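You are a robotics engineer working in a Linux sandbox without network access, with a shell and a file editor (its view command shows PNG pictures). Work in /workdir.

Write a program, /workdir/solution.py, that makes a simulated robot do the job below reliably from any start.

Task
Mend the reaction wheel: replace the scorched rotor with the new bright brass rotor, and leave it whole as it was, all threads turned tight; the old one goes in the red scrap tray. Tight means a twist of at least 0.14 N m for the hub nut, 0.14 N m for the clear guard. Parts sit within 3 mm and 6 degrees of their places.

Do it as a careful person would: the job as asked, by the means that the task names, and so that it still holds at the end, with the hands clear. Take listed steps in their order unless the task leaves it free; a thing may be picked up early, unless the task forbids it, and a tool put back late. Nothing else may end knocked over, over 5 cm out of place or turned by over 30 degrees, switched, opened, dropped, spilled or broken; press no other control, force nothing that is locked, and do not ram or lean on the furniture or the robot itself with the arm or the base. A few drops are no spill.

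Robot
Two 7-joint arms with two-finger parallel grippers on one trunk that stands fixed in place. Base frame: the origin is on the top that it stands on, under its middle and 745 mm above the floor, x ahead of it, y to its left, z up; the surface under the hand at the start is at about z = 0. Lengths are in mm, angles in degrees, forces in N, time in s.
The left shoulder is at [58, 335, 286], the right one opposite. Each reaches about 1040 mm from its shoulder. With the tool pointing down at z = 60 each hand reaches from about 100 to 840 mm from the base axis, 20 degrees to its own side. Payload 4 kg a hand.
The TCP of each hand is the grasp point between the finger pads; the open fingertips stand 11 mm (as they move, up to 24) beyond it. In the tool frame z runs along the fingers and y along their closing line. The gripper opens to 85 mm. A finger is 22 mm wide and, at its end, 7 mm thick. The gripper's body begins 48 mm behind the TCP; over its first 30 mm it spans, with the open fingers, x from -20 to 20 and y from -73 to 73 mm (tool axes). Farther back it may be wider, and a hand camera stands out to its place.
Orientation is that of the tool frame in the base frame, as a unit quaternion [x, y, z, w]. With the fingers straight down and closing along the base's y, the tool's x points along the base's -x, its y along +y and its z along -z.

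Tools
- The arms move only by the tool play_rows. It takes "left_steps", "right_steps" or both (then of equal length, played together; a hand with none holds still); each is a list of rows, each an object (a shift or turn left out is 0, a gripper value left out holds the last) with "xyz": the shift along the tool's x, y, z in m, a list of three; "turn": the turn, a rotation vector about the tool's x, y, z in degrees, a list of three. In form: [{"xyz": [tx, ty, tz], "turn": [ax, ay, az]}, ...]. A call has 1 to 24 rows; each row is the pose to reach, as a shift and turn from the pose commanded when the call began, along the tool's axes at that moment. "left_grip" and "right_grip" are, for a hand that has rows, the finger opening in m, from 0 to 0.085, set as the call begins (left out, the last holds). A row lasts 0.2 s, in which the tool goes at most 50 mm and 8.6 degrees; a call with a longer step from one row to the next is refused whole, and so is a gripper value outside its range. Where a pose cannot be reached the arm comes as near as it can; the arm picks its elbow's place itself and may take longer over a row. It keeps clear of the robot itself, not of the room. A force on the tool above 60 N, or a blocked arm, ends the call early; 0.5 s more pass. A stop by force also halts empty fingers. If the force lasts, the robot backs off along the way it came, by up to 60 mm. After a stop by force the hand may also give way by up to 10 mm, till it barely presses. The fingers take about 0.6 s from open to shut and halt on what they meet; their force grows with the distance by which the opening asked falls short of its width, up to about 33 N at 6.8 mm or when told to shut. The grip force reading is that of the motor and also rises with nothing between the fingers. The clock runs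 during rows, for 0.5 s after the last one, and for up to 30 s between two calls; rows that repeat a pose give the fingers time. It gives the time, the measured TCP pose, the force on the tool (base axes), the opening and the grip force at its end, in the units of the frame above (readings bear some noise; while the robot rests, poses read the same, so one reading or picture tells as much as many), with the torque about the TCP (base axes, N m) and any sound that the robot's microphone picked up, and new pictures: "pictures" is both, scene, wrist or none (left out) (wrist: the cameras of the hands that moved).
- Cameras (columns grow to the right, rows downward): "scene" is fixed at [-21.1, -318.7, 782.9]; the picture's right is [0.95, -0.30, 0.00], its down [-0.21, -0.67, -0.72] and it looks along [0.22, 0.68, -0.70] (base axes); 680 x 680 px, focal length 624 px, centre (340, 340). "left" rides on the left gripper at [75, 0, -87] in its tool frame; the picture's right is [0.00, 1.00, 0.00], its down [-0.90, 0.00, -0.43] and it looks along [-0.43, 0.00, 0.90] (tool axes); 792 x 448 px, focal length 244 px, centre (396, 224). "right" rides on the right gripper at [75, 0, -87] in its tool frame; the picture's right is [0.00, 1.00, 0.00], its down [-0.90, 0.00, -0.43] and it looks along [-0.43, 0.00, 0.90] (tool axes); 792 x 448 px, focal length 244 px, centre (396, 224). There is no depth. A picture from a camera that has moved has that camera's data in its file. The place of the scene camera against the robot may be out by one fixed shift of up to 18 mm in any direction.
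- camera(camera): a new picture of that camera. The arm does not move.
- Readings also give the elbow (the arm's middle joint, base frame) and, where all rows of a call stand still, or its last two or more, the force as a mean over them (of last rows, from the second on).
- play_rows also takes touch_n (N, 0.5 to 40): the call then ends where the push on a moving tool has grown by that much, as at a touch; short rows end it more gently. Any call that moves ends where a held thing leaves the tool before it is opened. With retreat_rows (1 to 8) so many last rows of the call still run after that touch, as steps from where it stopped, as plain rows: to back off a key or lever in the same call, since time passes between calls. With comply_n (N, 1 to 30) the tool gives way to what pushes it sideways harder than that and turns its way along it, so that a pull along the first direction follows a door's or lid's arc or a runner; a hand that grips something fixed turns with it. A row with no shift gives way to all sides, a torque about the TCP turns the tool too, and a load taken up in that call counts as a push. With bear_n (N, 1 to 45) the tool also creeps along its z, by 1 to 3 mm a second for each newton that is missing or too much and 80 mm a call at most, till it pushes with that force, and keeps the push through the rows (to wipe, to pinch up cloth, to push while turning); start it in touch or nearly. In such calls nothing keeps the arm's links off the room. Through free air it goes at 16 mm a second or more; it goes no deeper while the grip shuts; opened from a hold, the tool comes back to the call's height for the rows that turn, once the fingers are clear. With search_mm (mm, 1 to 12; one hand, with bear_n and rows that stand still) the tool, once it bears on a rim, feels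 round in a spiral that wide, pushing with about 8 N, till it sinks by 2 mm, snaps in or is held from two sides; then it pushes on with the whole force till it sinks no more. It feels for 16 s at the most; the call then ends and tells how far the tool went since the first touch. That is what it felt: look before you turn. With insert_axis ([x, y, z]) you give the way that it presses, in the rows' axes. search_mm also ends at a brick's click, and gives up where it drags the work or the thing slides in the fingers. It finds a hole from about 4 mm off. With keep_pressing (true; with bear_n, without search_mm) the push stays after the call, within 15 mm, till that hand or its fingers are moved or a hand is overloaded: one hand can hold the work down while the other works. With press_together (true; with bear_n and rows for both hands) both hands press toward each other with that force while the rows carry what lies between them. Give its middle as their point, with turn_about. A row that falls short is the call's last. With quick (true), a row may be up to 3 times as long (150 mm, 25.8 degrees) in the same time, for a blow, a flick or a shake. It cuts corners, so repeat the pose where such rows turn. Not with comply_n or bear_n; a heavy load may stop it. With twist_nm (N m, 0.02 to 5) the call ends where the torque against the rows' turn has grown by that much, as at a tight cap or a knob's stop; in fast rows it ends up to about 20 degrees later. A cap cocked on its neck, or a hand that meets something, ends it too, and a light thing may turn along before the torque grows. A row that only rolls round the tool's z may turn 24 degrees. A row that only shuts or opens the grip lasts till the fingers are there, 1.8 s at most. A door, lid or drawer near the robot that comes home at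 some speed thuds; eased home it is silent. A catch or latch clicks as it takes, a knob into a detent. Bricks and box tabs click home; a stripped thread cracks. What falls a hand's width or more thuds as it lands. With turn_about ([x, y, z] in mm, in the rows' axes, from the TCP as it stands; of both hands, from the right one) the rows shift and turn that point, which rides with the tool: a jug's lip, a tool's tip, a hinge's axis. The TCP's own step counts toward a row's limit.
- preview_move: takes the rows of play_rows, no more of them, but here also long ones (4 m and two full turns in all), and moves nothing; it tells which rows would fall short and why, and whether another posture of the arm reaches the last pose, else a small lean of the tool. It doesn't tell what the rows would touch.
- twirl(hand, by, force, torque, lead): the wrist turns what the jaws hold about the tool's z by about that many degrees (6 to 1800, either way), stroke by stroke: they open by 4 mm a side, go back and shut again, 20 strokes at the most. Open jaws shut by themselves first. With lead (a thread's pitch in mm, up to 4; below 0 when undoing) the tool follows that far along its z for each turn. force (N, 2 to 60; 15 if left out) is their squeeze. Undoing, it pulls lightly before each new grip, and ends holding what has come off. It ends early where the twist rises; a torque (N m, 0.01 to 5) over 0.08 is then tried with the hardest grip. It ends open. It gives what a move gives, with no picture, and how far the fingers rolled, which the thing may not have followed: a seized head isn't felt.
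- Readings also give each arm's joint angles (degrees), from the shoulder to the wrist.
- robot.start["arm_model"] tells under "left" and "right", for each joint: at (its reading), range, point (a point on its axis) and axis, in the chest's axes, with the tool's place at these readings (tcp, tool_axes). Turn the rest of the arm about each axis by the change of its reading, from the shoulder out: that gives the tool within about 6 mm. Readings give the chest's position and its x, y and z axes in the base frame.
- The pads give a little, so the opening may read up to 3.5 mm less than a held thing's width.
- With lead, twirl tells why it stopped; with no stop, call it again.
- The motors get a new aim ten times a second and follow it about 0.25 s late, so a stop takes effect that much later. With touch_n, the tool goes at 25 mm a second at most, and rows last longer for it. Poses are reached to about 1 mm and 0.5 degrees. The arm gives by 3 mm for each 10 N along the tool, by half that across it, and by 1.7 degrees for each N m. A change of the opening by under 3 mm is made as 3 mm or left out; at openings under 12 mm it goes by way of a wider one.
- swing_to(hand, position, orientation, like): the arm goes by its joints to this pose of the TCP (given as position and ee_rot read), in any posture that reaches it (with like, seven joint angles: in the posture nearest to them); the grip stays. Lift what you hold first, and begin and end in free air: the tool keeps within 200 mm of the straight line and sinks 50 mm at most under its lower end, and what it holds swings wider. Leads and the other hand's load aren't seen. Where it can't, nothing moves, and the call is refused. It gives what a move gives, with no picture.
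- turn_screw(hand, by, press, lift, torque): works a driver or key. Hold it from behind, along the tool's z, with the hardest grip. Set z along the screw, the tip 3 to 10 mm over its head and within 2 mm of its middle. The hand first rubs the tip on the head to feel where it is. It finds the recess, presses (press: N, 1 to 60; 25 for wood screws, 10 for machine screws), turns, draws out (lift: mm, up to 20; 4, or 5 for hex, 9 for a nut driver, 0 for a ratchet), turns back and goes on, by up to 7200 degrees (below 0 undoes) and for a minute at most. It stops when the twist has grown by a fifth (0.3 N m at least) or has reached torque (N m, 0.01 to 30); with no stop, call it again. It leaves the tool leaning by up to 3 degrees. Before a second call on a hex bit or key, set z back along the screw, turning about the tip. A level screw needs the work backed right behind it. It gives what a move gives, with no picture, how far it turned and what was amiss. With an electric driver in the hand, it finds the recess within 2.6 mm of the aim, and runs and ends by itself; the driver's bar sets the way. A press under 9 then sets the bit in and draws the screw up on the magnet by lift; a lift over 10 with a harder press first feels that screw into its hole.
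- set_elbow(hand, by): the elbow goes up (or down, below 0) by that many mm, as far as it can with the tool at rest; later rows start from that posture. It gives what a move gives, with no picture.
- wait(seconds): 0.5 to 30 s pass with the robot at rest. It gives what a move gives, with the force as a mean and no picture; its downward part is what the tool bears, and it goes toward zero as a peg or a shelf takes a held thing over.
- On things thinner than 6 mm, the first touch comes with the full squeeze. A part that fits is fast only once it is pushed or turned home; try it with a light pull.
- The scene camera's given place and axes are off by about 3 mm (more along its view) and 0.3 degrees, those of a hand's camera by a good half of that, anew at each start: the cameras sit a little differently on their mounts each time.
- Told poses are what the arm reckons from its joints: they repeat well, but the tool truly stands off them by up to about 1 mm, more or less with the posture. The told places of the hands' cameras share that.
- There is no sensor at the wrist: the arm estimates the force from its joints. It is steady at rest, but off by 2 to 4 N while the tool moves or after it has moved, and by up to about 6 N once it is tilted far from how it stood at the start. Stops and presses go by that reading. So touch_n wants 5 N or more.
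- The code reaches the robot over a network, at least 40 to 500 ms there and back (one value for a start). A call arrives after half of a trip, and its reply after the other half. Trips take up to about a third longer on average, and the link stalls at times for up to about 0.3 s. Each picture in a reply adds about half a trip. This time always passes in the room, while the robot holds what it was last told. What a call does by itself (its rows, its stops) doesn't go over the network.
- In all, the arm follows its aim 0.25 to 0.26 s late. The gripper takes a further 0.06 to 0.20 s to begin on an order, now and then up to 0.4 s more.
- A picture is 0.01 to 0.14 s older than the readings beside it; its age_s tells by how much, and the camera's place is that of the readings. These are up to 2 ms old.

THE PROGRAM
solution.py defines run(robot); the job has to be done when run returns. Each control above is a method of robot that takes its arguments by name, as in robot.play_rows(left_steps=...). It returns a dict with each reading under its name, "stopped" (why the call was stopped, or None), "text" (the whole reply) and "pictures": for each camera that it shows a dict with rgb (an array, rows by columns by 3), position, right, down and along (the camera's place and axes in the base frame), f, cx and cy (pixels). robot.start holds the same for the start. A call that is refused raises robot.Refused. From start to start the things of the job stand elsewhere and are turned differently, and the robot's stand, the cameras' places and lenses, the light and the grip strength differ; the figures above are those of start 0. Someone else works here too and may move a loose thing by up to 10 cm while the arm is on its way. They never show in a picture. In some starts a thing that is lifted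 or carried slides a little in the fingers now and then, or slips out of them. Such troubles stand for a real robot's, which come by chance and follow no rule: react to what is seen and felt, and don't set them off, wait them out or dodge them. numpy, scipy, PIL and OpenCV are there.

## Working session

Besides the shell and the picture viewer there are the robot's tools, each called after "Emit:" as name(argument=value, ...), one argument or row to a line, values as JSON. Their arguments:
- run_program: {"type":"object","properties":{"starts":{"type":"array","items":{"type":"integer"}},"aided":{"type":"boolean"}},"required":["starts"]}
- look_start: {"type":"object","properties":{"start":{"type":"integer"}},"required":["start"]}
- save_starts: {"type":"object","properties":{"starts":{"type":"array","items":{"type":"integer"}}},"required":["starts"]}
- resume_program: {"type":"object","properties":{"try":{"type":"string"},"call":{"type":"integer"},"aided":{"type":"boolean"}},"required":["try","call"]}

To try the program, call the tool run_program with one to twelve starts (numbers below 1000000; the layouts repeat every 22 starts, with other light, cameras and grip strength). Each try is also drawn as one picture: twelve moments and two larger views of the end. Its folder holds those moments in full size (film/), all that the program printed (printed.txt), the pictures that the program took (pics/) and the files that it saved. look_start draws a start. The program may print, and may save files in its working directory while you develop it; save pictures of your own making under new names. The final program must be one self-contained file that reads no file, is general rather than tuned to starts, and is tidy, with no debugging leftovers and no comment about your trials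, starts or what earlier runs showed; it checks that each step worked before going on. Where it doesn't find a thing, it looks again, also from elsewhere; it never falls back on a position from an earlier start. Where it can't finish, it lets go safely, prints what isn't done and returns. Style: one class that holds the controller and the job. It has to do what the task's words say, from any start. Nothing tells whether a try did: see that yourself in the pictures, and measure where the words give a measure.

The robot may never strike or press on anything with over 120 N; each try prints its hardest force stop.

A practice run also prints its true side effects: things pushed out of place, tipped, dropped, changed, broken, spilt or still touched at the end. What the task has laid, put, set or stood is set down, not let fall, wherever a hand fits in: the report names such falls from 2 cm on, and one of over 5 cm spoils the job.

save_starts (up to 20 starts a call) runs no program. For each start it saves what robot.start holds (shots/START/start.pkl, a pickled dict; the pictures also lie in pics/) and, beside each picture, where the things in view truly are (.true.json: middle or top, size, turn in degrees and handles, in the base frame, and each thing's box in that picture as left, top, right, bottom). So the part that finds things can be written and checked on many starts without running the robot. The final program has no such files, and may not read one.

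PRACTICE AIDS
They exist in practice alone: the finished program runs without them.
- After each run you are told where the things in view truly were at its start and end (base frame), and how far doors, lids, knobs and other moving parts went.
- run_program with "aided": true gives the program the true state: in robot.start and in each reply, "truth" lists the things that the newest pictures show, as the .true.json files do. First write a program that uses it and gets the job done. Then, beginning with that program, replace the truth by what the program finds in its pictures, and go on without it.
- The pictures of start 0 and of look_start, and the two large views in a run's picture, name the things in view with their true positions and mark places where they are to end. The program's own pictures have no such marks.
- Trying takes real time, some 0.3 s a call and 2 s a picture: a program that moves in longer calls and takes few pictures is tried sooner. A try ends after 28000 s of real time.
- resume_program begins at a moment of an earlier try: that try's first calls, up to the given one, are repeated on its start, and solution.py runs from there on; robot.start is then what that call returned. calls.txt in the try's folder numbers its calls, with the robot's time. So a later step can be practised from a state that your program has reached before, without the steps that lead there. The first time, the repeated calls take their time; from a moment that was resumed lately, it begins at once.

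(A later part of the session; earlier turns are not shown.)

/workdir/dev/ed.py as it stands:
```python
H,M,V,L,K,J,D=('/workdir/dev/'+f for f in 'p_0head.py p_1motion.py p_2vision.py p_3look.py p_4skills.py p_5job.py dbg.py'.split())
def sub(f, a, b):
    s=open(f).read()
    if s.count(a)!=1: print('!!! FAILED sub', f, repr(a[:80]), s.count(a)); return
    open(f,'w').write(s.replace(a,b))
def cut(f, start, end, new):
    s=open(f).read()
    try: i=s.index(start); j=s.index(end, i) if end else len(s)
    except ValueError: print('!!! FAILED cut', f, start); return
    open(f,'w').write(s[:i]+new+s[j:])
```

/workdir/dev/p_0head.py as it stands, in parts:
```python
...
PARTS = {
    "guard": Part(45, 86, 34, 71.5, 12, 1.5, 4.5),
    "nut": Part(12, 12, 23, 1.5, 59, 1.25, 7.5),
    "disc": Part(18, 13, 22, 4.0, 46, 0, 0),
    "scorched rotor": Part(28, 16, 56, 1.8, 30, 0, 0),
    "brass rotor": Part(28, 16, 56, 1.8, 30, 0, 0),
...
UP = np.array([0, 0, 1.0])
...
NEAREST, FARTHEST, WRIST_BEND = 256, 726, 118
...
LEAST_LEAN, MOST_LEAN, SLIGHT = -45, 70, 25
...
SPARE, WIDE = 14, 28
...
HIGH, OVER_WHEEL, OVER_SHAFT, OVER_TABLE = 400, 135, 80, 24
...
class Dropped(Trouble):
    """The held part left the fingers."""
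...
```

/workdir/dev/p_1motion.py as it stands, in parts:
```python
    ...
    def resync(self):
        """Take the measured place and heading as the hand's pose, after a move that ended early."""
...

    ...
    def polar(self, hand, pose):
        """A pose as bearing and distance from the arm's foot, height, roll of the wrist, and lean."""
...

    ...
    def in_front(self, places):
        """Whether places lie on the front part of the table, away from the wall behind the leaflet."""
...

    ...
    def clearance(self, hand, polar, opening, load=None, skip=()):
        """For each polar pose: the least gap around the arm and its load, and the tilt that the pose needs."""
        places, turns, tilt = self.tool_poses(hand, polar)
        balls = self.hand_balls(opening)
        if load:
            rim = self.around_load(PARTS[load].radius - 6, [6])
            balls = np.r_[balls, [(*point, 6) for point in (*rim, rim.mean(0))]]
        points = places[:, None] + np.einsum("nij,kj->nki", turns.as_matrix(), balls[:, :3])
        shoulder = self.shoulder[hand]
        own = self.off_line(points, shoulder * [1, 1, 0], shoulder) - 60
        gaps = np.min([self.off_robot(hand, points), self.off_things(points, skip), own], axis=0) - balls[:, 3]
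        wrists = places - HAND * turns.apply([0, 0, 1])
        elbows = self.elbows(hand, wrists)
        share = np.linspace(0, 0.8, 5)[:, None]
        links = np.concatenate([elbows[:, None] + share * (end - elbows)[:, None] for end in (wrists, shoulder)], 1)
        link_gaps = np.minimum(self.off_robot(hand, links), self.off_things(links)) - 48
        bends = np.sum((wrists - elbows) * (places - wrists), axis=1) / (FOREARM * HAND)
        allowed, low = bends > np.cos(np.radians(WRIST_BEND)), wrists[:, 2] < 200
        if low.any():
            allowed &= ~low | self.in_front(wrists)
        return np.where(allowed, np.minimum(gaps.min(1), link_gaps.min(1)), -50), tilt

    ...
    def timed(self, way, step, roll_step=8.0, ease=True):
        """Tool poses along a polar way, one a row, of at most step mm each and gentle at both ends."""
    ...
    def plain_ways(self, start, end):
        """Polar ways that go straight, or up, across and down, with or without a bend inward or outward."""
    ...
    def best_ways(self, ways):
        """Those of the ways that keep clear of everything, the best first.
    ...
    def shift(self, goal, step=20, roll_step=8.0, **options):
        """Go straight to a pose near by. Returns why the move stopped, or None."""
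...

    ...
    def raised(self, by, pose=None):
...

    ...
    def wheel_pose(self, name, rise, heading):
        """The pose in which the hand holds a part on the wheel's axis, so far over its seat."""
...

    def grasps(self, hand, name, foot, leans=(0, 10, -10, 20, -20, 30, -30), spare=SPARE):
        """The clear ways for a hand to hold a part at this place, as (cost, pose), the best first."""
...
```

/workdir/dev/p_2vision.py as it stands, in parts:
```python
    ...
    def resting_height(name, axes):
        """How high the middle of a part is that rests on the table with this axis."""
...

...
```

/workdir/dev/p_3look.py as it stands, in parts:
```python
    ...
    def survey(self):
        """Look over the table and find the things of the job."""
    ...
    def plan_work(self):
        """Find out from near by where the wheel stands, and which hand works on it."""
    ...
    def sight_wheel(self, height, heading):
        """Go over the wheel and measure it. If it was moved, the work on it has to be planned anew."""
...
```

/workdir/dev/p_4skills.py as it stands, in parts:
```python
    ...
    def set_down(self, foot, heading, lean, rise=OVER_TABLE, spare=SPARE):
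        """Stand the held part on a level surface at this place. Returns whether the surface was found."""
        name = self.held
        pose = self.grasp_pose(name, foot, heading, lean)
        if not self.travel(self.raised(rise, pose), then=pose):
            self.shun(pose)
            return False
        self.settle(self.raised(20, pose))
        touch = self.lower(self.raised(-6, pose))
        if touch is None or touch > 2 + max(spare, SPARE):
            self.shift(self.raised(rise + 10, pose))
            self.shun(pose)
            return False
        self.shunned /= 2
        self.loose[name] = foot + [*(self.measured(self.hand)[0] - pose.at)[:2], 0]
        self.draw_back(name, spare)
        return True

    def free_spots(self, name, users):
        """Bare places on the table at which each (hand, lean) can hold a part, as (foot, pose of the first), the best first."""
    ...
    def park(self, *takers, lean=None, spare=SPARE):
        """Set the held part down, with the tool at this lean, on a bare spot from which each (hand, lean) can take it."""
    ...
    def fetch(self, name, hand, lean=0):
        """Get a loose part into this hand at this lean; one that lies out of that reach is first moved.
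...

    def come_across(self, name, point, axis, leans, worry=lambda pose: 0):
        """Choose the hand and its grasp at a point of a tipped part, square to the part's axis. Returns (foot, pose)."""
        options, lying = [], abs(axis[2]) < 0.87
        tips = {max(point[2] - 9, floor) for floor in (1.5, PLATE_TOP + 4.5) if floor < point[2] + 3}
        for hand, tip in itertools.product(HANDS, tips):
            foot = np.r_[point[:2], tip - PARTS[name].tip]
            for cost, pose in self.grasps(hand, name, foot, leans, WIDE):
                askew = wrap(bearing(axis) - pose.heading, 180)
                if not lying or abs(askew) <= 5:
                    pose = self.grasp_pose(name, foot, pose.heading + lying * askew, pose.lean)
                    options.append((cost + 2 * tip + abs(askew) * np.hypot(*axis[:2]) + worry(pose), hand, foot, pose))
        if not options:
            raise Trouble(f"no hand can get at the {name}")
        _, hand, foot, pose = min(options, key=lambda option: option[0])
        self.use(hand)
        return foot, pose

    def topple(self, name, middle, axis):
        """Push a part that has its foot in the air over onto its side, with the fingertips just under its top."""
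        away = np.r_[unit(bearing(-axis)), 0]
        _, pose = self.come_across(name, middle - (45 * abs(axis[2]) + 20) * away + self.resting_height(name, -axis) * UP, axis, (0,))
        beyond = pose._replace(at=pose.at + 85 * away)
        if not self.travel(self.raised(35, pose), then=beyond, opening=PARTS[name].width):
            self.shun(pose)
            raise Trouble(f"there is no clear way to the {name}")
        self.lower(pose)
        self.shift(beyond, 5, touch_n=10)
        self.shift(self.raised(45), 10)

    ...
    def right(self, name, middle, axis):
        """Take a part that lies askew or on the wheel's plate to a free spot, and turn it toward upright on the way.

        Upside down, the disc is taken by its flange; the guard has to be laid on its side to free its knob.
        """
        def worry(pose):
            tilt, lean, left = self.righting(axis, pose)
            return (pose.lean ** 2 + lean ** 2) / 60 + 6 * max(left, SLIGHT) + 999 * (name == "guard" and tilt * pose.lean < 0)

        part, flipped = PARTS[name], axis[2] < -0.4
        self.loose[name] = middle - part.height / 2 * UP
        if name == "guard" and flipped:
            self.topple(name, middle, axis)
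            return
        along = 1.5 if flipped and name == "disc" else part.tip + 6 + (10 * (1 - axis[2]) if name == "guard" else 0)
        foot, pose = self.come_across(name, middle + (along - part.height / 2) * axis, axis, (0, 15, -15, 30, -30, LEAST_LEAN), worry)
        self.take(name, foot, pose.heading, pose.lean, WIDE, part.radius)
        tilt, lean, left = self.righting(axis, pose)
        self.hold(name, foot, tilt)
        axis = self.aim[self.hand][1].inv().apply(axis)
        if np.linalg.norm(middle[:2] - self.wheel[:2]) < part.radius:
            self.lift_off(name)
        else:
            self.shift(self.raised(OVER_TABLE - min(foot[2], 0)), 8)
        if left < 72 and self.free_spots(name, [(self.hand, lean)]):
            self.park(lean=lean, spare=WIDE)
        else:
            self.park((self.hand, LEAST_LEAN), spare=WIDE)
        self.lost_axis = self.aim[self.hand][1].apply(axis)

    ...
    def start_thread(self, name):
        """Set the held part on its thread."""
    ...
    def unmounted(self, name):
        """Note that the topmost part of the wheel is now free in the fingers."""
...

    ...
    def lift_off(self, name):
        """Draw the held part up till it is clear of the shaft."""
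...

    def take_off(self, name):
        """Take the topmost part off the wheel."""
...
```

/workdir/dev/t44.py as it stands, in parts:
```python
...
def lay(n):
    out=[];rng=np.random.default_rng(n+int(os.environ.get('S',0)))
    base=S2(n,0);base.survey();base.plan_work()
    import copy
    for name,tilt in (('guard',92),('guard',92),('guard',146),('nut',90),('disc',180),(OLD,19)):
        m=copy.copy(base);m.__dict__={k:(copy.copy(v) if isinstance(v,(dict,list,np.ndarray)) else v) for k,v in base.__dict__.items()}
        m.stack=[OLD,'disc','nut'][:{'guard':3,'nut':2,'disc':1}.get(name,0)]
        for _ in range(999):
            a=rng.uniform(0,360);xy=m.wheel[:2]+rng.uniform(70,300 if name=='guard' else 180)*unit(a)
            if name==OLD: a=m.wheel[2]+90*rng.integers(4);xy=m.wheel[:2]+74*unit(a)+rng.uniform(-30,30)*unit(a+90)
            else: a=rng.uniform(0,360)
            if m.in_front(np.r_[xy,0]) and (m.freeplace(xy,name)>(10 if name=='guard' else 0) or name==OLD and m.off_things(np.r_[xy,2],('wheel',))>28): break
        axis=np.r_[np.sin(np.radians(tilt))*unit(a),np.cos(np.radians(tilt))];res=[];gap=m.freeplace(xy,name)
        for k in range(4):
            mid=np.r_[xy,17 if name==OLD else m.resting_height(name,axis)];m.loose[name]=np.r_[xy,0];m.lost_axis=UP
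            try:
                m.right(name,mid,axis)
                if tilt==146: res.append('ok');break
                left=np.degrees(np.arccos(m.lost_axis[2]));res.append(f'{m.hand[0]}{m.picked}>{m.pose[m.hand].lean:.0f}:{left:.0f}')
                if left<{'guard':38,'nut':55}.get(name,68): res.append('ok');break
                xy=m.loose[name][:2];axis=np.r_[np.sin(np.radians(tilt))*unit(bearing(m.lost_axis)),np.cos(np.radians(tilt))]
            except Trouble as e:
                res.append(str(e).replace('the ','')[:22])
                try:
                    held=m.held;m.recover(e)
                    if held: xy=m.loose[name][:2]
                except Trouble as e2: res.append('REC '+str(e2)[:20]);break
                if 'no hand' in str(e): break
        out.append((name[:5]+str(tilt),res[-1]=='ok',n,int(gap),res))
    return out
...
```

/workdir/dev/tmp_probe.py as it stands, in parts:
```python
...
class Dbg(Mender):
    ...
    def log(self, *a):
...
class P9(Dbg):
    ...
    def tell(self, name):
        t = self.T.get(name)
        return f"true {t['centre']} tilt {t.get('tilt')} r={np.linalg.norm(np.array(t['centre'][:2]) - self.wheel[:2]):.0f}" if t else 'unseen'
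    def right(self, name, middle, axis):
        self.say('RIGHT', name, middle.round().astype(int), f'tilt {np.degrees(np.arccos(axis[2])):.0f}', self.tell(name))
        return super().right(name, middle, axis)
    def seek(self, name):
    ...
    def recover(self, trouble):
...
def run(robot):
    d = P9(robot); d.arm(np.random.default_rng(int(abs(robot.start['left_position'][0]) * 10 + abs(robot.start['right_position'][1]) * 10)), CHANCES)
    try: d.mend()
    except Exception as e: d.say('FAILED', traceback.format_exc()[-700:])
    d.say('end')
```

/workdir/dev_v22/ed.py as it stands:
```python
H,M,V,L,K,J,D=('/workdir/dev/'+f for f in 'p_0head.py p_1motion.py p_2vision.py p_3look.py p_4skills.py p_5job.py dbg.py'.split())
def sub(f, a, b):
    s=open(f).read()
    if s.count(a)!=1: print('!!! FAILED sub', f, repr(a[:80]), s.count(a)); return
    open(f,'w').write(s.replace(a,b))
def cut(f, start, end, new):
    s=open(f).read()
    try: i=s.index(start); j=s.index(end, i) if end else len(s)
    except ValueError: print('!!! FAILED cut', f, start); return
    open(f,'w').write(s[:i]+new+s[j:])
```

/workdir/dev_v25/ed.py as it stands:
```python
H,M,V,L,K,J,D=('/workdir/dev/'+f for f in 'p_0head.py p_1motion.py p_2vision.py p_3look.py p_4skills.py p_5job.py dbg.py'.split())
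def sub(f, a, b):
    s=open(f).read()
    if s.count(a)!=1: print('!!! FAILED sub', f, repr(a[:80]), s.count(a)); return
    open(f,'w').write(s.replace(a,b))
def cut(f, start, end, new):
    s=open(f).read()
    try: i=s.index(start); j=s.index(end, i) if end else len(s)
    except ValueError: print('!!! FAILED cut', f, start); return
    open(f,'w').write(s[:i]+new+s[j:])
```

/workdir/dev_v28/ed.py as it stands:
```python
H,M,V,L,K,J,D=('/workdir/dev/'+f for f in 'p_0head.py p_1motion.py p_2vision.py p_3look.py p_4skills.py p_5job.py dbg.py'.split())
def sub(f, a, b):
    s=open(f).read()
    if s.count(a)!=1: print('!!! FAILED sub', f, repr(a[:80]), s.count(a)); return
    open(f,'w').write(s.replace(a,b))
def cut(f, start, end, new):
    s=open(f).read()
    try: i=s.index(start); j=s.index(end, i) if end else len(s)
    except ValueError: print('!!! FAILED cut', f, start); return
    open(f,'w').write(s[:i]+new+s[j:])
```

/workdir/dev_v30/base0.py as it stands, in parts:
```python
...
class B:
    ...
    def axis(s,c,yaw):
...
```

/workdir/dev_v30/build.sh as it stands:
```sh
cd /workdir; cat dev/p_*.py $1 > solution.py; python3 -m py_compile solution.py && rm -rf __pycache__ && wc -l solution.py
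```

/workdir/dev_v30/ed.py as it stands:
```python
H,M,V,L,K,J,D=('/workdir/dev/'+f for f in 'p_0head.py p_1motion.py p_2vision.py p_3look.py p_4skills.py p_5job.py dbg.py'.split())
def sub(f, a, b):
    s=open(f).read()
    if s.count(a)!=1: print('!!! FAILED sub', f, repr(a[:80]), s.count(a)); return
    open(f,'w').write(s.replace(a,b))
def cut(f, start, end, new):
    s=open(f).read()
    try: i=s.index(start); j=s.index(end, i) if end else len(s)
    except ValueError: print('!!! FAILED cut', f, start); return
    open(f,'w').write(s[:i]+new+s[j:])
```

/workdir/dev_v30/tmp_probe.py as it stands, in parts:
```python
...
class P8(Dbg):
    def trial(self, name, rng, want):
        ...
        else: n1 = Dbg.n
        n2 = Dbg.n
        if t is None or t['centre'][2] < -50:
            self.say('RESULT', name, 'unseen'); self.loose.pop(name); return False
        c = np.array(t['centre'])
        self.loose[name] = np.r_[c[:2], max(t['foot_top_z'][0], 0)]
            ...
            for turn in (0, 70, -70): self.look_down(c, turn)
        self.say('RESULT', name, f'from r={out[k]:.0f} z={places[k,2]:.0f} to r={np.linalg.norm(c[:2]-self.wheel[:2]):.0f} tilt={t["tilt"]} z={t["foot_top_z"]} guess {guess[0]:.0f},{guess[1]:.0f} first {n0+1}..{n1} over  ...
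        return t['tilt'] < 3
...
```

```bash
cd /workdir/dev; cat > e39.py <<'E'
from ed import *
sub(M,'''        allowed, low = bends > np.cos(np.radians(WRIST_BEND)), wrists[:, 2] < 200
        if low.any():
            allowed &= ~low | self.in_front(wrists)
''','''        allowed, steep = bends > np.cos(np.radians(WRIST_BEND)), abs(polar[:, 4]) > 46
        if steep.any():
            allowed &= ~steep | self.in_front(wrists) & (np.linalg.norm((wrists - shoulder)[:, :2], axis=1) > NEAREST)
''')
sub(K,"touch > 2 + max(spare, SPARE):","touch > (16 if lean == self.upright_lean else 30):")
sub(K,"def come_across(self, name, point, axis, leans, worry=lambda pose: 0):","def come_across(self, name, point, axis, spare, worry):")
sub(K,"self.grasps(hand, name, foot, leans, WIDE)","self.grasps(hand, name, foot, (0, 15, -15, 30, -30, 45, LEAST_LEAN), spare)")
sub(K,'''        _, pose = self.come_across(name, middle - (45 * abs(axis[2]) + 20) * away + self.resting_height(name, -axis) * UP, axis, (0,))
''','''        behind = middle - (45 * abs(axis[2]) + 16) * away + self.resting_height(name, -axis) * UP
        _, pose = self.come_across(name, behind, axis, 0, lambda pose: abs(pose.lean))
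''')
sub(K,"part, flipped = PARTS[name], axis[2] < -0.4","part, flipped, spare = PARTS[name], axis[2] < -0.4, WIDE if name in (\"guard\", \"disc\") else SPARE")
sub(K,"axis, (0, 15, -15, 30, -30, LEAST_LEAN), worry)","axis, spare, worry)")
sub(K,"pose.lean, WIDE, part.radius)","pose.lean, spare, part.radius)")
sub(K,"self.park(lean=lean, spare=WIDE)","self.park(lean=lean, spare=spare)")
sub(K,"LEAST_LEAN), spare=WIDE)","LEAST_LEAN), spare=spare)")
E
python3 e39.py; sed -i 's/np.arccos(m.lost_axis\[2\])/np.arccos(np.clip(m.lost_axis[2],-1,1))/' t44.py; export OMP_NUM_THREADS=1; time python3 t44.py 2>&1 | cut -c1-170 | tail -70
```

```text
disc180 20 / 22 [('-45>70', 20)]
    (2, 32, ['no hand can get at dis'])
    (4, 4, ['there is no clear way ', 'there is no clear way ', 'there is no clear way ', 'there is no clear way '])
guard146 19 / 22 []
    (3, 11, ['no hand can get at gua'])
    (9, 34, ['there is no clear way ', 'there is no clear way ', 'there is no clear way ', 'there is no clear way '])
    (19, 14, ['no hand can get at gua'])
guard92 42 / 44 [('-15>52', 29), ('30>-37', 5), ('0>67', 4), ('-30>37', 2)]
    (2, 22, ['no hand can get at gua'])
    (13, 10, ['no hand can get at gua'])
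nut90 19 / 22 [('-15>50', 11), ('0>-45', 2), ('30>70', 1), ('45>-20', 1)]
    (2, 17, ['no hand can get at nut'])
    (7, 1, ['no hand can get at nut'])
    (13, 19, ['no hand can get at nut'])
scorc19 21 / 22 [('0>0', 16), ('-15>-15', 3), ('15>15', 1), ('-30>-30', 1)]
    (0, -17, ['no hand can get at sco'])
real	2m25.001s
user	4m43.590s
sys	0m0.917s
```

```bash
cd /workdir/dev; cat > probe10.py <<'E'

class Late(Exception): pass
class P10(Dbg):
    until = 1e9
    def say(self, *a): self.log('##', *a)
    def play(self, places, turns, **k):
        if self.now['time'] > self.until and not self.held: self.until = 1e9; raise Late()
        return super().play(places, turns, **k)
    def tell(self, name):
        t = self.T.get(name)
        return f"true {t['centre']} tilt {t.get('tilt')} r={np.linalg.norm(np.array(t['centre'][:2]) - self.wheel[:2]):.0f}" if t else 'unseen'
    def snap(self):
        r = self.robot.camera; box = []
        v = super().snap(); return v
    def right(self, name, middle, axis):
        self.say('RIGHT', name, middle.round().astype(int), f'tilt {np.degrees(np.arccos(axis[2])):.0f}', self.tell(name))
        self.ev.append(f"{np.degrees(np.arccos(axis[2])):.0f}")
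        return super().right(name, middle, axis)
    def inject(self, name, rng):
        spots = self.free_spots(name, [(self.hand, 0)])
        foot, pose = spots[rng.integers(min(len(spots), 4))]
        ends = self.polar(self.hand, self.pose[self.hand]), self.polar(self.hand, self.raised(OVER_TABLE, pose))
        places, turns = self.timed(self.best_ways(self.plain_ways(*ends))[0], 24)
        out = np.linalg.norm(places[:, :2] - self.wheel[:2], axis=1)
        k = max(1, int(np.argmax(out > (rng.uniform(20, 55) if name == 'guard' else rng.uniform(8, 40)))))
        self.play(places[:k], turns[:k]); self.held = None
        self.play(places[k:k + 3], turns[k:k + 3], opening=85); self.resync()
        self.loose[name] = np.r_[self.pose[self.hand].at[:2], 0]; self.T.pop(name, None)
        self.say('INJECT', name, f'r={out[k]:.0f}')
        return Dropped(name)
    def trial(self, name, rng):
        self.ev, t0 = [], self.now['time']; self.until = t0 + 300
        trouble, ok = self.inject(name, rng), False
        try:
            for _ in range(14):
                try:
                    if trouble: self.recover(trouble)
                    elif self.lost: self.seek(name)
                    elif name in self.stack: self.take_off(name); ok = True; break
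                    elif self.fetch(name, self.main):
                        if name == 'nut': self.start_thread(name); self.unmounted(name); self.lift_off(name)
                        ok = True; break
                    trouble = None
                except (Trouble, self.robot.Refused) as e:
                    trouble = e; self.say('trouble', e); self.ev.append(str(e).replace('the ', '')[:16])
                    if sum(not e.isdigit() for e in self.ev) > 4: break
        except Late: self.ev.append('late')
        self.until = 1e9
        t = self.T.get(name); tilt = t and t.get('tilt')
        self.say('RESULT', name, ok, self.ev, self.tell(name), f"{self.now['time'] - t0:.0f}s")
        self.sum.append(f"{name[0]}{'+' if ok else '-'}{len(self.ev)}")
        if not ok:
            self.lost, self.lost_axis = None, UP
            if self.held: self.park()
            self.resync(); self.shift(self.raised(max(150 - self.pose[self.hand].at[2], 0)))
            self.loose.pop(name, None)
            if t: self.loose[name] = np.r_[t['centre'][:2], 0]
        return ok
def run(robot):
    d = P10(robot); d.sum = []; rng = np.random.default_rng(SEED + int(abs(robot.start['left_position'][0]) * 10))
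    try:
        d.survey(); d.plan_work()
        for name, most, last in PLAN:
            if not d.planned: d.plan_work()
            try: d.take_off(name)
            except Dropped: d.sum.append('realdrop'); break
            for k in range(most):
                if k: d.sight_wheel(d.wheel_pose(name, OVER_SHAFT - PARTS[name].seat, 0).at[2], np.mean(d.span))
                if not d.trial(name, rng) or d.now['time'] > last: break
            if d.held: d.park()
    except Exception: d.say('EXC', traceback.format_exc()[-400:]); d.sum.append('EXC')
    print(*d.sum)
SEED = 0
PLAN = (('guard', 2, 260), ('nut', 3, 650), ('disc', 3, 850))
E
cat dbg.py probe10.py > tmp_probe.py; sh build.sh dev/tmp_probe.py
```

```text
1821 solution.py
```

Emit:
run_program(
  starts=[154,155,156,157,158,159,160,161,162,163,164,165],
  aided=true,
)

```text
start 154: the program ran to its end; ended at 1131 s after 631 calls; force stops 0; side effects: none; picture: runs/035_start154/film.png
truly, at the start (base frame, mm): wheel motor base middle [189.0, 367.0, 34.0], turned -99.0 degrees; bright brass rotor middle [166.0, 67.0, 8.0], turned 88.0 degrees; encoder disc middle [189.0, 367.0, 52.0], turned -99.0 degrees; hub nut middle [189.0, 367.0, 65.0], turned -99.0 degrees; clear guard middle [189.0, 367.0, 55.0], turned -99.0 degrees; scorched rotor middle [189.0, 367.0, 38.0], turned -99.0 degrees; scrap top [75.0, 195.0, 4.0], turned 14.0 degrees; leaflet middle [402.0, 346.0, 133.0], turned -82.0 degrees; bronze filter middle [355.0, -305.0, 22.0], turned -90.0 degrees; red scrap tray middle [75.0, 195.0, 15.0], turned 14.0 degrees
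truly, at the end (base frame, mm): wheel motor base middle [188.0, 368.0, 34.0], turned -98.0 degrees; bright brass rotor middle [166.0, 67.0, 8.0], turned 88.0 degrees; encoder disc middle [224.0, 212.0, 6.0], turned -166.0 degrees; hub nut middle [176.0, -76.0, 6.0], turned -44.0 degrees; clear guard middle [303.0, -29.0, 43.0], turned 11.0 degrees; scorched rotor middle [188.0, 368.0, 38.0], turned -98.0 degrees; scrap top [75.0, 195.0, 4.0], turned 14.0 degrees; red scrap tray middle [75.0, 195.0, 15.0], turned 14.0 degrees; leaflet middle [403.0, 347.0, 133.0], turned -83.0 degrees
g+0 n-6 d+1

start 155: the program ran to its end; ended at 906 s after 587 calls; force stops 0; side effects: none; picture: runs/035_start155/film.png
truly, at the start (base frame, mm): wheel motor base middle [249.0, 186.0, 34.0], turned -112.0 degrees; bright brass rotor middle [29.0, 200.0, 8.0], turned 84.0 degrees; encoder disc middle [249.0, 186.0, 52.0], turned -112.0 degrees; hub nut middle [249.0, 186.0, 65.0], turned -112.0 degrees; clear guard middle [249.0, 186.0, 55.0], turned -112.0 degrees; scorched rotor middle [249.0, 186.0, 38.0], turned -112.0 degrees; scrap top [371.0, 427.0, 4.0], turned -118.0 degrees; leaflet middle [383.0, -12.0, 133.0], turned -126.0 degrees; red scrap tray middle [371.0, 427.0, 15.0], turned -118.0 degrees
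truly, at the end (base frame, mm): wheel motor base middle [248.0, 185.0, 34.0], turned -72.0 degrees; bright brass rotor middle [29.0, 200.0, 8.0], turned 84.0 degrees; encoder disc middle [-84.0, 159.0, 6.0], turned -171.0 degrees; hub nut middle [345.0, 289.0, 6.0], turned -166.0 degrees; clear guard middle [507.0, 320.0, 43.0], turned -118.0 degrees; scorched rotor middle [248.0, 185.0, 38.0], turned -72.0 degrees; leaflet middle [383.0, -12.0, 133.0], turned -126.0 degrees
g+2 n+0 d+1 d-7

start 156: the program ran to its end; ended at 908 s after 542 calls; force stops 0; side effects: none; picture: runs/035_start156/film.png
truly, at the start (base frame, mm): wheel motor base middle [53.0, -179.0, 34.0], turned 92.0 degrees; bright brass rotor middle [170.0, -223.0, 8.0], turned -48.0 degrees; encoder disc middle [53.0, -179.0, 52.0], turned 92.0 degrees; hub nut middle [53.0, -179.0, 65.0], turned 92.0 degrees; clear guard middle [53.0, -179.0, 55.0], turned 92.0 degrees; scorched rotor middle [53.0, -179.0, 38.0], turned 92.0 degrees; scrap top [208.0, -478.0, 4.0], turned 67.0 degrees; red scrap tray middle [208.0, -478.0, 15.0], turned 67.0 degrees
truly, at the end (base frame, mm): wheel motor base middle [52.0, -179.0, 34.0], turned 93.0 degrees; bright brass rotor middle [170.0, -223.0, 8.0], turned -48.0 degrees; encoder disc middle [213.0, -316.0, 6.0], turned -144.0 degrees; clear guard middle [182.0, 65.0, 43.0], turned -104.0 degrees; scorched rotor middle [52.0, -179.0, 38.0], turned 93.0 degrees; scrap top [208.0, -478.0, 4.0], turned 67.0 degrees; red scrap tray middle [208.0, -478.0, 15.0], turned 67.0 degrees; leaflet middle [-242.0, -310.0, 133.0], turned 75.0 degrees
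g+1 n+1 n+4 d+0 EXC

start 157: the program ran to its end; ended at 302 s after 156 calls; force stops 0; side effects: none; picture: runs/035_start157/film.png
truly, at the start (base frame, mm): wheel motor base middle [247.0, 320.0, 34.0], turned -174.0 degrees; bright brass rotor middle [78.0, 194.0, 8.0], turned 75.0 degrees; encoder disc middle [247.0, 320.0, 52.0], turned -174.0 degrees; hub nut middle [247.0, 320.0, 65.0], turned -174.0 degrees; clear guard middle [247.0, 320.0, 55.0], turned -174.0 degrees; scorched rotor middle [247.0, 320.0, 38.0], turned -174.0 degrees; scrap top [340.0, 503.0, 4.0], turned -132.0 degrees; leaflet middle [365.0, 101.0, 133.0], turned -144.0 degrees; red scrap tray middle [340.0, 503.0, 15.0], turned -132.0 degrees
truly, at the end (base frame, mm): wheel motor base middle [270.0, 308.0, 34.0], turned -175.0 degrees; bright brass rotor middle [78.0, 194.0, 8.0], turned 75.0 degrees; encoder disc middle [270.0, 309.0, 52.0], turned -176.0 degrees; hub nut middle [270.0, 308.0, 65.0], turned -48.0 degrees; clear guard middle [170.0, 194.0, 43.0], turned 161.0 degrees; scorched rotor middle [270.0, 309.0, 38.0], turned -176.0 degrees; scrap top [340.0, 503.0, 4.0], turned -132.0 degrees; leaflet middle [364.0, 102.0, 133.0], turned -145.0 degrees; red scrap tray middle [340.0, 503.0, 15.0], turned -132.0 degrees
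g+1 EXC

start 158: the program ran to its end; ended at 895 s after 456 calls; force stops 0; side effects: none; picture: runs/035_start158/film.png
truly, at the start (base frame, mm): wheel motor base middle [179.0, 140.0, 34.0], turned -119.0 degrees; bright brass rotor middle [11.0, 160.0, 8.0], turned 31.0 degrees; encoder disc middle [179.0, 140.0, 52.0], turned -119.0 degrees; clear guard middle [179.0, 140.0, 55.0], turned -119.0 degrees; scorched rotor middle [179.0, 140.0, 38.0], turned -119.0 degrees; scrap top [209.0, 342.0, 4.0], turned 133.0 degrees; leaflet middle [474.0, 152.0, 133.0], turned -74.0 degrees; bronze filter middle [355.0, -305.0, 22.0], turned -90.0 degrees; red scrap tray middle [209.0, 342.0, 15.0], turned 133.0 degrees
truly, at the end (base frame, mm): wheel motor base middle [176.0, 140.0, 34.0], turned -118.0 degrees; bright brass rotor middle [11.0, 160.0, 8.0], turned 31.0 degrees; encoder disc middle [295.0, 50.0, 6.0], turned 30.0 degrees; hub nut middle [380.0, 90.0, 11.0], turned 13.0 degrees; clear guard middle [226.0, -75.0, 43.0], turned 32.0 degrees; scorched rotor middle [176.0, 140.0, 38.0], turned -118.0 degrees; leaflet middle [474.0, 152.0, 133.0], turned -74.0 degrees; red scrap tray middle [209.0, 342.0, 15.0], turned 133.0 degrees; bronze filter middle [355.0, -305.0, 22.0], turned -90.0 degrees
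g+1 n-10 d+0 d+1 d+1

start 159: the program ran to its end; ended at 1027 s after 507 calls; force stops 0; side effects: none; picture: runs/035_start159/film.png
truly, at the start (base frame, mm): wheel motor base middle [140.0, 85.0, 34.0], turned -70.0 degrees; bright brass rotor middle [55.0, 203.0, 8.0], turned -16.0 degrees; encoder disc middle [140.0, 85.0, 52.0], turned -70.0 degrees; clear guard middle [140.0, 85.0, 55.0], turned -70.0 degrees; scorched rotor middle [140.0, 85.0, 38.0], turned -70.0 degrees; scrap top [284.0, 310.0, 4.0], turned -105.0 degrees; leaflet middle [393.0, 18.0, 133.0], turned -132.0 degrees; red scrap tray middle [284.0, 310.0, 15.0], turned -105.0 degrees
truly, at the end (base frame, mm): wheel motor base middle [139.0, 84.0, 34.0], turned -70.0 degrees; bright brass rotor middle [55.0, 203.0, 8.0], turned -16.0 degrees; encoder disc middle [-191.0, 70.0, 6.0], turned 140.0 degrees; hub nut middle [84.0, 20.0, 11.0], turned 174.0 degrees; clear guard middle [136.0, -103.0, 43.0], turned 105.0 degrees; scorched rotor middle [140.0, 84.0, 38.0], turned -71.0 degrees; scrap top [284.0, 310.0, 4.0], turned -105.0 degrees; leaflet middle [394.0, 17.0, 133.0], turned -132.0 degrees
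g-7 n-10 d+3

start 160: the program ran to its end; ended at 865 s after 523 calls; force stops 0; side effects: none; picture: runs/035_start160/film.png
truly, at the start (base frame, mm): wheel motor base middle [179.0, 223.0, 34.0], turned -168.0 degrees; bright brass rotor middle [8.0, 184.0, 8.0], turned 39.0 degrees; encoder disc middle [179.0, 223.0, 52.0], turned -168.0 degrees; clear guard middle [179.0, 223.0, 55.0], turned -168.0 degrees; scorched rotor middle [179.0, 223.0, 38.0], turned -168.0 degrees; scrap top [301.0, 400.0, 4.0], turned -159.0 degrees; leaflet middle [426.0, 6.0, 133.0], turned -121.0 degrees; red scrap tray middle [301.0, 400.0, 15.0], turned -159.0 degrees
truly, at the end (base frame, mm): wheel motor base middle [177.0, 220.0, 34.0], turned -167.0 degrees; bright brass rotor middle [8.0, 184.0, 8.0], turned 39.0 degrees; encoder disc middle [169.0, -46.0, 6.0], turned -30.0 degrees; hub nut middle [248.0, 98.0, 6.0], turned -92.0 degrees; clear guard middle [-178.0, -282.0, 44.0], turned -163.0 degrees; scorched rotor middle [176.0, 220.0, 38.0], turned -168.0 degrees; leaflet middle [427.0, 6.0, 133.0], turned -121.0 degrees
g-5 n+3 n+0 n+0 d+0 d+3

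start 161: the program ran to its end; ended at 1016 s after 634 calls; force stops 0; side effects: none; picture: runs/035_start161/film.png
truly, at the start (base frame, mm): wheel motor base middle [282.0, 233.0, 34.0], turned 171.0 degrees; bright brass rotor middle [171.0, 362.0, 8.0], turned 55.0 degrees; encoder disc middle [282.0, 233.0, 52.0], turned 171.0 degrees; hub nut middle [282.0, 233.0, 65.0], turned 171.0 degrees; clear guard middle [282.0, 233.0, 55.0], turned 171.0 degrees; scorched rotor middle [282.0, 233.0, 38.0], turned 171.0 degrees; scrap top [365.0, 411.0, 4.0], turned -149.0 degrees; leaflet middle [462.0, 51.0, 133.0], turned -142.0 degrees; red scrap tray middle [365.0, 411.0, 15.0], turned -149.0 degrees
truly, at the end (base frame, mm): wheel motor base middle [282.0, 234.0, 34.0], turned 172.0 degrees; bright brass rotor middle [171.0, 362.0, 8.0], turned 55.0 degrees; encoder disc middle [283.0, 177.0, 18.0], turned -104.0 degrees; hub nut middle [432.0, 267.0, 6.0], turned -151.0 degrees; clear guard middle [143.0, -116.0, 43.0], turned 164.0 degrees; scorched rotor middle [282.0, 234.0, 38.0], turned 171.0 degrees; scrap top [365.0, 411.0, 4.0], turned -149.0 degrees; leaflet middle [462.0, 51.0, 133.0], turned -142.0 degrees; red scrap tray middle [365.0, 411.0, 15.0], turned -149.0 degrees
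g+0 g+1 n+1 d+0 d+1 d-10

start 162: the program ran to its end; ended at 911 s after 469 calls; force stops 0; side effects: none; picture: runs/035_start162/film.png
truly, at the start (base frame, mm): wheel motor base middle [258.0, 322.0, 34.0], turned -120.0 degrees; bright brass rotor middle [4.0, 240.0, 8.0], turned 62.0 degrees; encoder disc middle [258.0, 322.0, 52.0], turned -120.0 degrees; hub nut middle [258.0, 322.0, 65.0], turned -120.0 degrees; clear guard middle [258.0, 322.0, 55.0], turned -120.0 degrees; scorched rotor middle [258.0, 322.0, 38.0], turned -120.0 degrees; scrap top [337.0, 516.0, 4.0], turned -119.0 degrees; leaflet middle [370.0, 82.0, 133.0], turned -126.0 degrees; red scrap tray middle [337.0, 516.0, 15.0], turned -119.0 degrees
truly, at the end (base frame, mm): wheel motor base middle [258.0, 316.0, 34.0], turned -119.0 degrees; bright brass rotor middle [4.0, 240.0, 8.0], turned 62.0 degrees; encoder disc middle [213.0, 259.0, 7.0], turned 40.0 degrees; hub nut middle [70.0, 167.0, 6.0], turned -144.0 degrees; clear guard middle [182.0, 181.0, 43.0], turned 35.0 degrees; scorched rotor middle [258.0, 316.0, 38.0], turned -119.0 degrees; scrap top [337.0, 516.0, 4.0], turned -119.0 degrees; leaflet middle [370.0, 82.0, 133.0], turned -126.0 degrees; red scrap tray middle [337.0, 516.0, 15.0], turned -119.0 degrees
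g+0 n+1 d-10

start 163: the program ran to its end; ended at 954 s after 532 calls; force stops 0; side effects: rw guard on the floor; picture: runs/035_start163/film.png
truly, at the start (base frame, mm): wheel motor base middle [140.0, 21.0, 34.0], turned 98.0 degrees; bright brass rotor middle [278.0, 0.0, 8.0], turned 72.0 degrees; encoder disc middle [140.0, 21.0, 52.0], turned 98.0 degrees; clear guard middle [140.0, 21.0, 55.0], turned 98.0 degrees; scorched rotor middle [140.0, 21.0, 38.0], turned 98.0 degrees; scrap top [148.0, -182.0, 4.0], turned 93.0 degrees; red scrap tray middle [148.0, -182.0, 15.0], turned 93.0 degrees
truly, at the end (base frame, mm): wheel motor base middle [143.0, 19.0, 34.0], turned 101.0 degrees; bright brass rotor middle [278.0, 0.0, 8.0], turned 72.0 degrees; encoder disc middle [257.0, -85.0, 6.0], turned 93.0 degrees; clear guard middle [857.0, 390.0, -697.0], turned 172.0 degrees; scorched rotor middle [143.0, 19.0, 38.0], turned 101.0 degrees; scrap top [148.0, -182.0, 4.0], turned 93.0 degrees; red scrap tray middle [148.0, -182.0, 15.0], turned 93.0 degrees; microfibre cloth middle [-199.0, -899.0, 223.0], its own corners [[-360.0, -1073.0, 223.0], [-37.0, -1058.0, 224.0], [-45.0, -735.0, 223.0], [-368.0, -750.0, 225.0]], 100% lying open; top tool chest drawer middle [-94.0, -900.0, 112.0], slid to 0.0 (shut 0.0, open 375.0)
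truly, parts that move: top tool chest drawer slides from 0 (shut) to 375 (open) mm: 0 at the start, 0 to 0 on the way, 0 at the end
g-1 n+1 d+0 d+1 d+1

start 164: the program ran to its end; ended at 310 s after 163 calls; force stops 0; side effects: none; picture: runs/035_start164/film.png
truly, at the start (base frame, mm): wheel motor base middle [1.0, -583.0, 34.0], turned 104.0 degrees; bright brass rotor middle [239.0, -321.0, 8.0], turned 146.0 degrees; encoder disc middle [1.0, -583.0, 52.0], turned 104.0 degrees; hub nut middle [1.0, -583.0, 65.0], turned 104.0 degrees; clear guard middle [1.0, -583.0, 55.0], turned 104.0 degrees; scorched rotor middle [1.0, -583.0, 38.0], turned 104.0 degrees; scrap top [161.0, -551.0, 4.0], turned 83.0 degrees; red scrap tray middle [161.0, -551.0, 15.0], turned 83.0 degrees
truly, at the end (base frame, mm): wheel motor base middle [3.0, -584.0, 34.0], turned 104.0 degrees; bright brass rotor middle [239.0, -321.0, 8.0], turned 146.0 degrees; encoder disc middle [3.0, -584.0, 52.0], turned 104.0 degrees; hub nut middle [3.0, -584.0, 65.0], turned 104.0 degrees; clear guard middle [28.0, -752.0, 43.0], turned 164.0 degrees; scorched rotor middle [3.0, -584.0, 38.0], turned 104.0 degrees; scrap top [161.0, -551.0, 4.0], turned 83.0 degrees; red scrap tray middle [161.0, -551.0, 15.0], turned 83.0 degrees; leaflet middle [-230.0, -423.0, 133.0], turned 89.0 degrees
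g+2 EXC

start 165: the program ran to its end; ended at 1346 s after 668 calls; force stops 0; side effects: none; picture: runs/035_start165/film.png
truly, at the start (base frame, mm): wheel motor base middle [261.0, 220.0, 34.0], turned -177.0 degrees; bright brass rotor middle [112.0, 146.0, 8.0], turned 42.0 degrees; encoder disc middle [261.0, 220.0, 52.0], turned -177.0 degrees; hub nut middle [261.0, 220.0, 65.0], turned -177.0 degrees; clear guard middle [261.0, 220.0, 55.0], turned -177.0 degrees; scorched rotor middle [261.0, 220.0, 38.0], turned -177.0 degrees; scrap top [354.0, 411.0, 4.0], turned -144.0 degrees; leaflet middle [519.0, 118.0, 133.0], turned -122.0 degrees; red scrap tray middle [354.0, 411.0, 15.0], turned -144.0 degrees
truly, at the end (base frame, mm): wheel motor base middle [259.0, 221.0, 34.0], turned -177.0 degrees; bright brass rotor middle [112.0, 146.0, 8.0], turned 42.0 degrees; encoder disc middle [39.0, 111.0, 6.0], turned -93.0 degrees; hub nut middle [142.0, 36.0, 6.0], turned 11.0 degrees; clear guard middle [215.0, -96.0, 43.0], turned -177.0 degrees; scorched rotor middle [259.0, 220.0, 38.0], turned -177.0 degrees; scrap top [354.0, 411.0, 4.0], turned -144.0 degrees; bronze filter middle [-35.0, -255.0, 22.0], turned -135.0 degrees; red scrap tray middle [354.0, 411.0, 15.0], turned -144.0 degrees
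g+0 g+6 n-8 d+6
```

```bash
cd /workdir; ls; ls runs | tail -30; grep -h '## RESULT\|## EXC' runs/035_start*/log.txt | cut -c1-220 | head -80
```

```text
dev
dev_v17
dev_v22
dev_v25
dev_v28
dev_v30
pics
runs
shots
solution.py
start0
tmp
032_start228
032_start229
032_start230
032_start231
032_start232
032_start233
034_start154
034_start155
034_start156
034_start157
034_start158
034_start159
034_start160
034_start161
034_start162
034_start163
034_start164
034_start165
035_start154
035_start155
035_start156
035_start157
035_start158
035_start159
035_start160
035_start161
035_start162
035_start163
035_start164
035_start165
[743r t=371.0] ## RESULT guard True [] true [189.0, 367.0, 60.0] tilt 0 r=0 151s
[1812r t=940.5] ## RESULT nut False ['90', '180', 'arm met somethin', '180', 'arm met somethin', 'late'] true [176.0, -76.0, 6.0] tilt 180 r=445 306s
[2085r t=1114.3] ## RESULT disc True ['174'] true [271.0, -141.0, 6.0] tilt 0 r=515 156s
[756r t=371.8] ## RESULT guard True ['141', '96'] true [455.0, 349.0, 43.0] tilt 0 r=262 243s
[1327r t=661.4] ## RESULT nut True [] true [248.0, 185.0, 86.0] tilt 0 r=2 108s
[1445r t=729.7] ## RESULT disc True ['there is no clea'] true [362.0, 191.0, 6.0] tilt 0 r=113 36s
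[1745r t=904.3] ## RESULT disc False ['173', '169', '425.897260946756', '427.470909560844', '426.288566726488', '400.690793794140', '407.565694270396'] true [-84.0, 159.0, 6.0] tilt 0 r=331 171s
[618r t=287.0] ## RESULT guard True ['90'] true [119.0, 24.0, 43.0] tilt 0 r=215 102s
[1335r t=639.3] ## RESULT nut True ['3'] true [50.0, -179.0, 85.0] tilt 180 r=2 81s
[1737r t=849.7] ## RESULT nut True ['82', '180', 'nut was upside d', '86'] true [51.0, -179.0, 89.0] tilt 0 r=1 207s
[1832r t=899.9] ## RESULT disc True [] true [144.0, -177.0, 6.0] tilt 0 r=93 20s
[1854r t=908.0] ## EXC step > 5), **options)
[558r t=261.1] ## RESULT guard True ['93'] true [139.0, 143.0, 43.0] tilt 0 r=206 107s
[645r t=302.1] ## EXC ^^^^^^^^^^^^^^^^^
[572r t=272.2] ## RESULT guard True ['90'] true [251.0, -134.0, 43.0] tilt 0 r=285 116s
[1151r t=585.1] ## RESULT nut False ['90', 'no hand can get ', '90', 'no hand can get ', '90', 'no hand can get ', '90', 'no hand can get ', '90', 'no hand can get '] true [380.0, 90.0, 11.0] tilt 90 r=211 120s
[1253r t=652.7] ## RESULT disc True [] true [267.0, 72.0, 6.0] tilt 0 r=115 46s
[1441r t=776.9] ## RESULT disc True ['179'] true [345.0, -106.0, 6.0] tilt 0 r=302 120s
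[1614r t=878.8] ## RESULT disc True ['172'] true [302.0, 104.0, 6.0] tilt 0 r=133 97s
[784r t=447.7] ## RESULT guard False ['136', '137', '138', 'left hand has no', '134', '138', 'late'] true [163.0, -117.0, 44.0] tilt 146 r=201 304s
[1503r t=851.5] ## RESULT nut False ['83', 'no hand can get ', '84', 'no hand can get ', '88', 'no hand can get ', '87', 'no hand can get ', '88', 'no hand can get '] true [84.0, 20.0, 11.0] tilt 90 r=85 215s
[1776r t=1013.6] ## RESULT disc True ['175', 'there is no free', '176'] true [-186.0, 146.0, 6.0] tilt 0 r=331 139s
[475r t=232.1] ## RESULT guard False ['no hand can get ', 'no hand can get ', 'no hand can get ', 'no hand can get ', 'no hand can get '] true [-178.0, -282.0, 44.0] tilt 92 r=618 103s
[1133r t=572.4] ## RESULT nut True ['180', 'nut was upside d', '87'] true [177.0, 224.0, 86.0] tilt 1 r=0 164s
[1220r t=616.6] ## RESULT nut True [] true [174.0, 223.0, 86.0] tilt 0 r=3 40s
[1291r t=655.2] ## RESULT nut True [] true [176.0, 221.0, 85.0] tilt 0 r=0 35s
[1379r t=706.3] ## RESULT disc True [] true [241.0, 323.0, 6.0] tilt 0 r=121 22s
[1633r t=850.9] ## RESULT disc True ['178', "fingers didn't g", '179'] true [209.0, 15.0, 6.0] tilt 0 r=207 142s
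[491r t=228.7] ## RESULT guard True [] true [282.0, 233.0, 60.0] tilt 0 r=2 91s
[796r t=400.4] ## RESULT guard True ['92'] true [144.0, -4.0, 43.0] tilt 0 r=275 167s
[1409r t=711.2] ## RESULT nut True ['90'] true [283.0, 236.0, 86.0] tilt 1 r=2 114s
[1504r t=768.8] ## RESULT disc True [] true [285.0, 124.0, 6.0] tilt 0 r=111 25s
[1652r t=846.0] ## RESULT disc True ['13'] true [497.0, 331.0, 6.0] tilt 0 r=235 74s
[1979r t=1005.7] ## RESULT disc False ['171', 'there is no clea', '172', 'there is no clea', '174', 'there is no clea', '163', 'there is no clea', '167', 'there is no clea'] true [283.0, 177.0, 18.0] tilt 180 r=55 155s
[774r t=404.0] ## RESULT guard True [] true [258.0, 320.0, 60.0] tilt 0 r=1 261s
[1346r t=708.8] ## RESULT nut True ['89'] true [258.0, 318.0, 86.0] tilt 0 r=2 113s
[1654r t=908.9] ## RESULT disc False ['173', "fingers didn't g", '170', 'no hand can get ', '170', "fingers didn't g", '177', "fingers didn't g", '165', "fingers didn't g"] true [213.0, 259.0, 7.0] tilt 174 r=72 170s
[840r t=439.1] ## RESULT guard False ['late'] true [857.0, 390.0, -697.0] tilt 180 r=807 302s
[1339r t=707.2] ## RESULT nut True ['88'] true [138.0, 22.0, 86.0] tilt 0 r=2 86s
[1419r t=753.6] ## RESULT disc True [] true [245.0, -55.0, 6.0] tilt 0 r=131 19s
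[1557r t=829.0] ## RESULT disc True ['26'] true [260.0, -84.0, 6.0] tilt 0 r=156 72s
[1746r t=941.8] ## RESULT disc True ['169'] true [256.0, -85.0, 6.0] tilt 0 r=154 109s
[645r t=305.2] ## RESULT guard True ['41', "fingers didn't g"] true [2.0, -584.0, 60.0] tilt 0 r=1 162s
[656r t=310.4] ## EXC 5), opening=opening)
[495r t=245.2] ## RESULT guard True [] true [260.0, 220.0, 60.0] tilt 0 r=1 94s
[979r t=539.3] ## RESULT guard True ['172', '171', '176', '139', '94', "guard can't be r"] true [188.0, -60.0, 43.0] tilt 0 r=289 290s
[1857r t=1048.9] ## RESULT nut False ['1', "fingers didn't g", '180', 'nut was upside d', '87', "fingers didn't g", '90', 'late'] true [142.0, 36.0, 6.0] tilt 0 r=219 303s
[2311r t=1333.3] ## RESULT disc True ['172', "fingers didn't g", '164', 'disc left finger', '57', '178'] true [-46.0, 159.0, 6.0] tilt 0 r=311 266s
```

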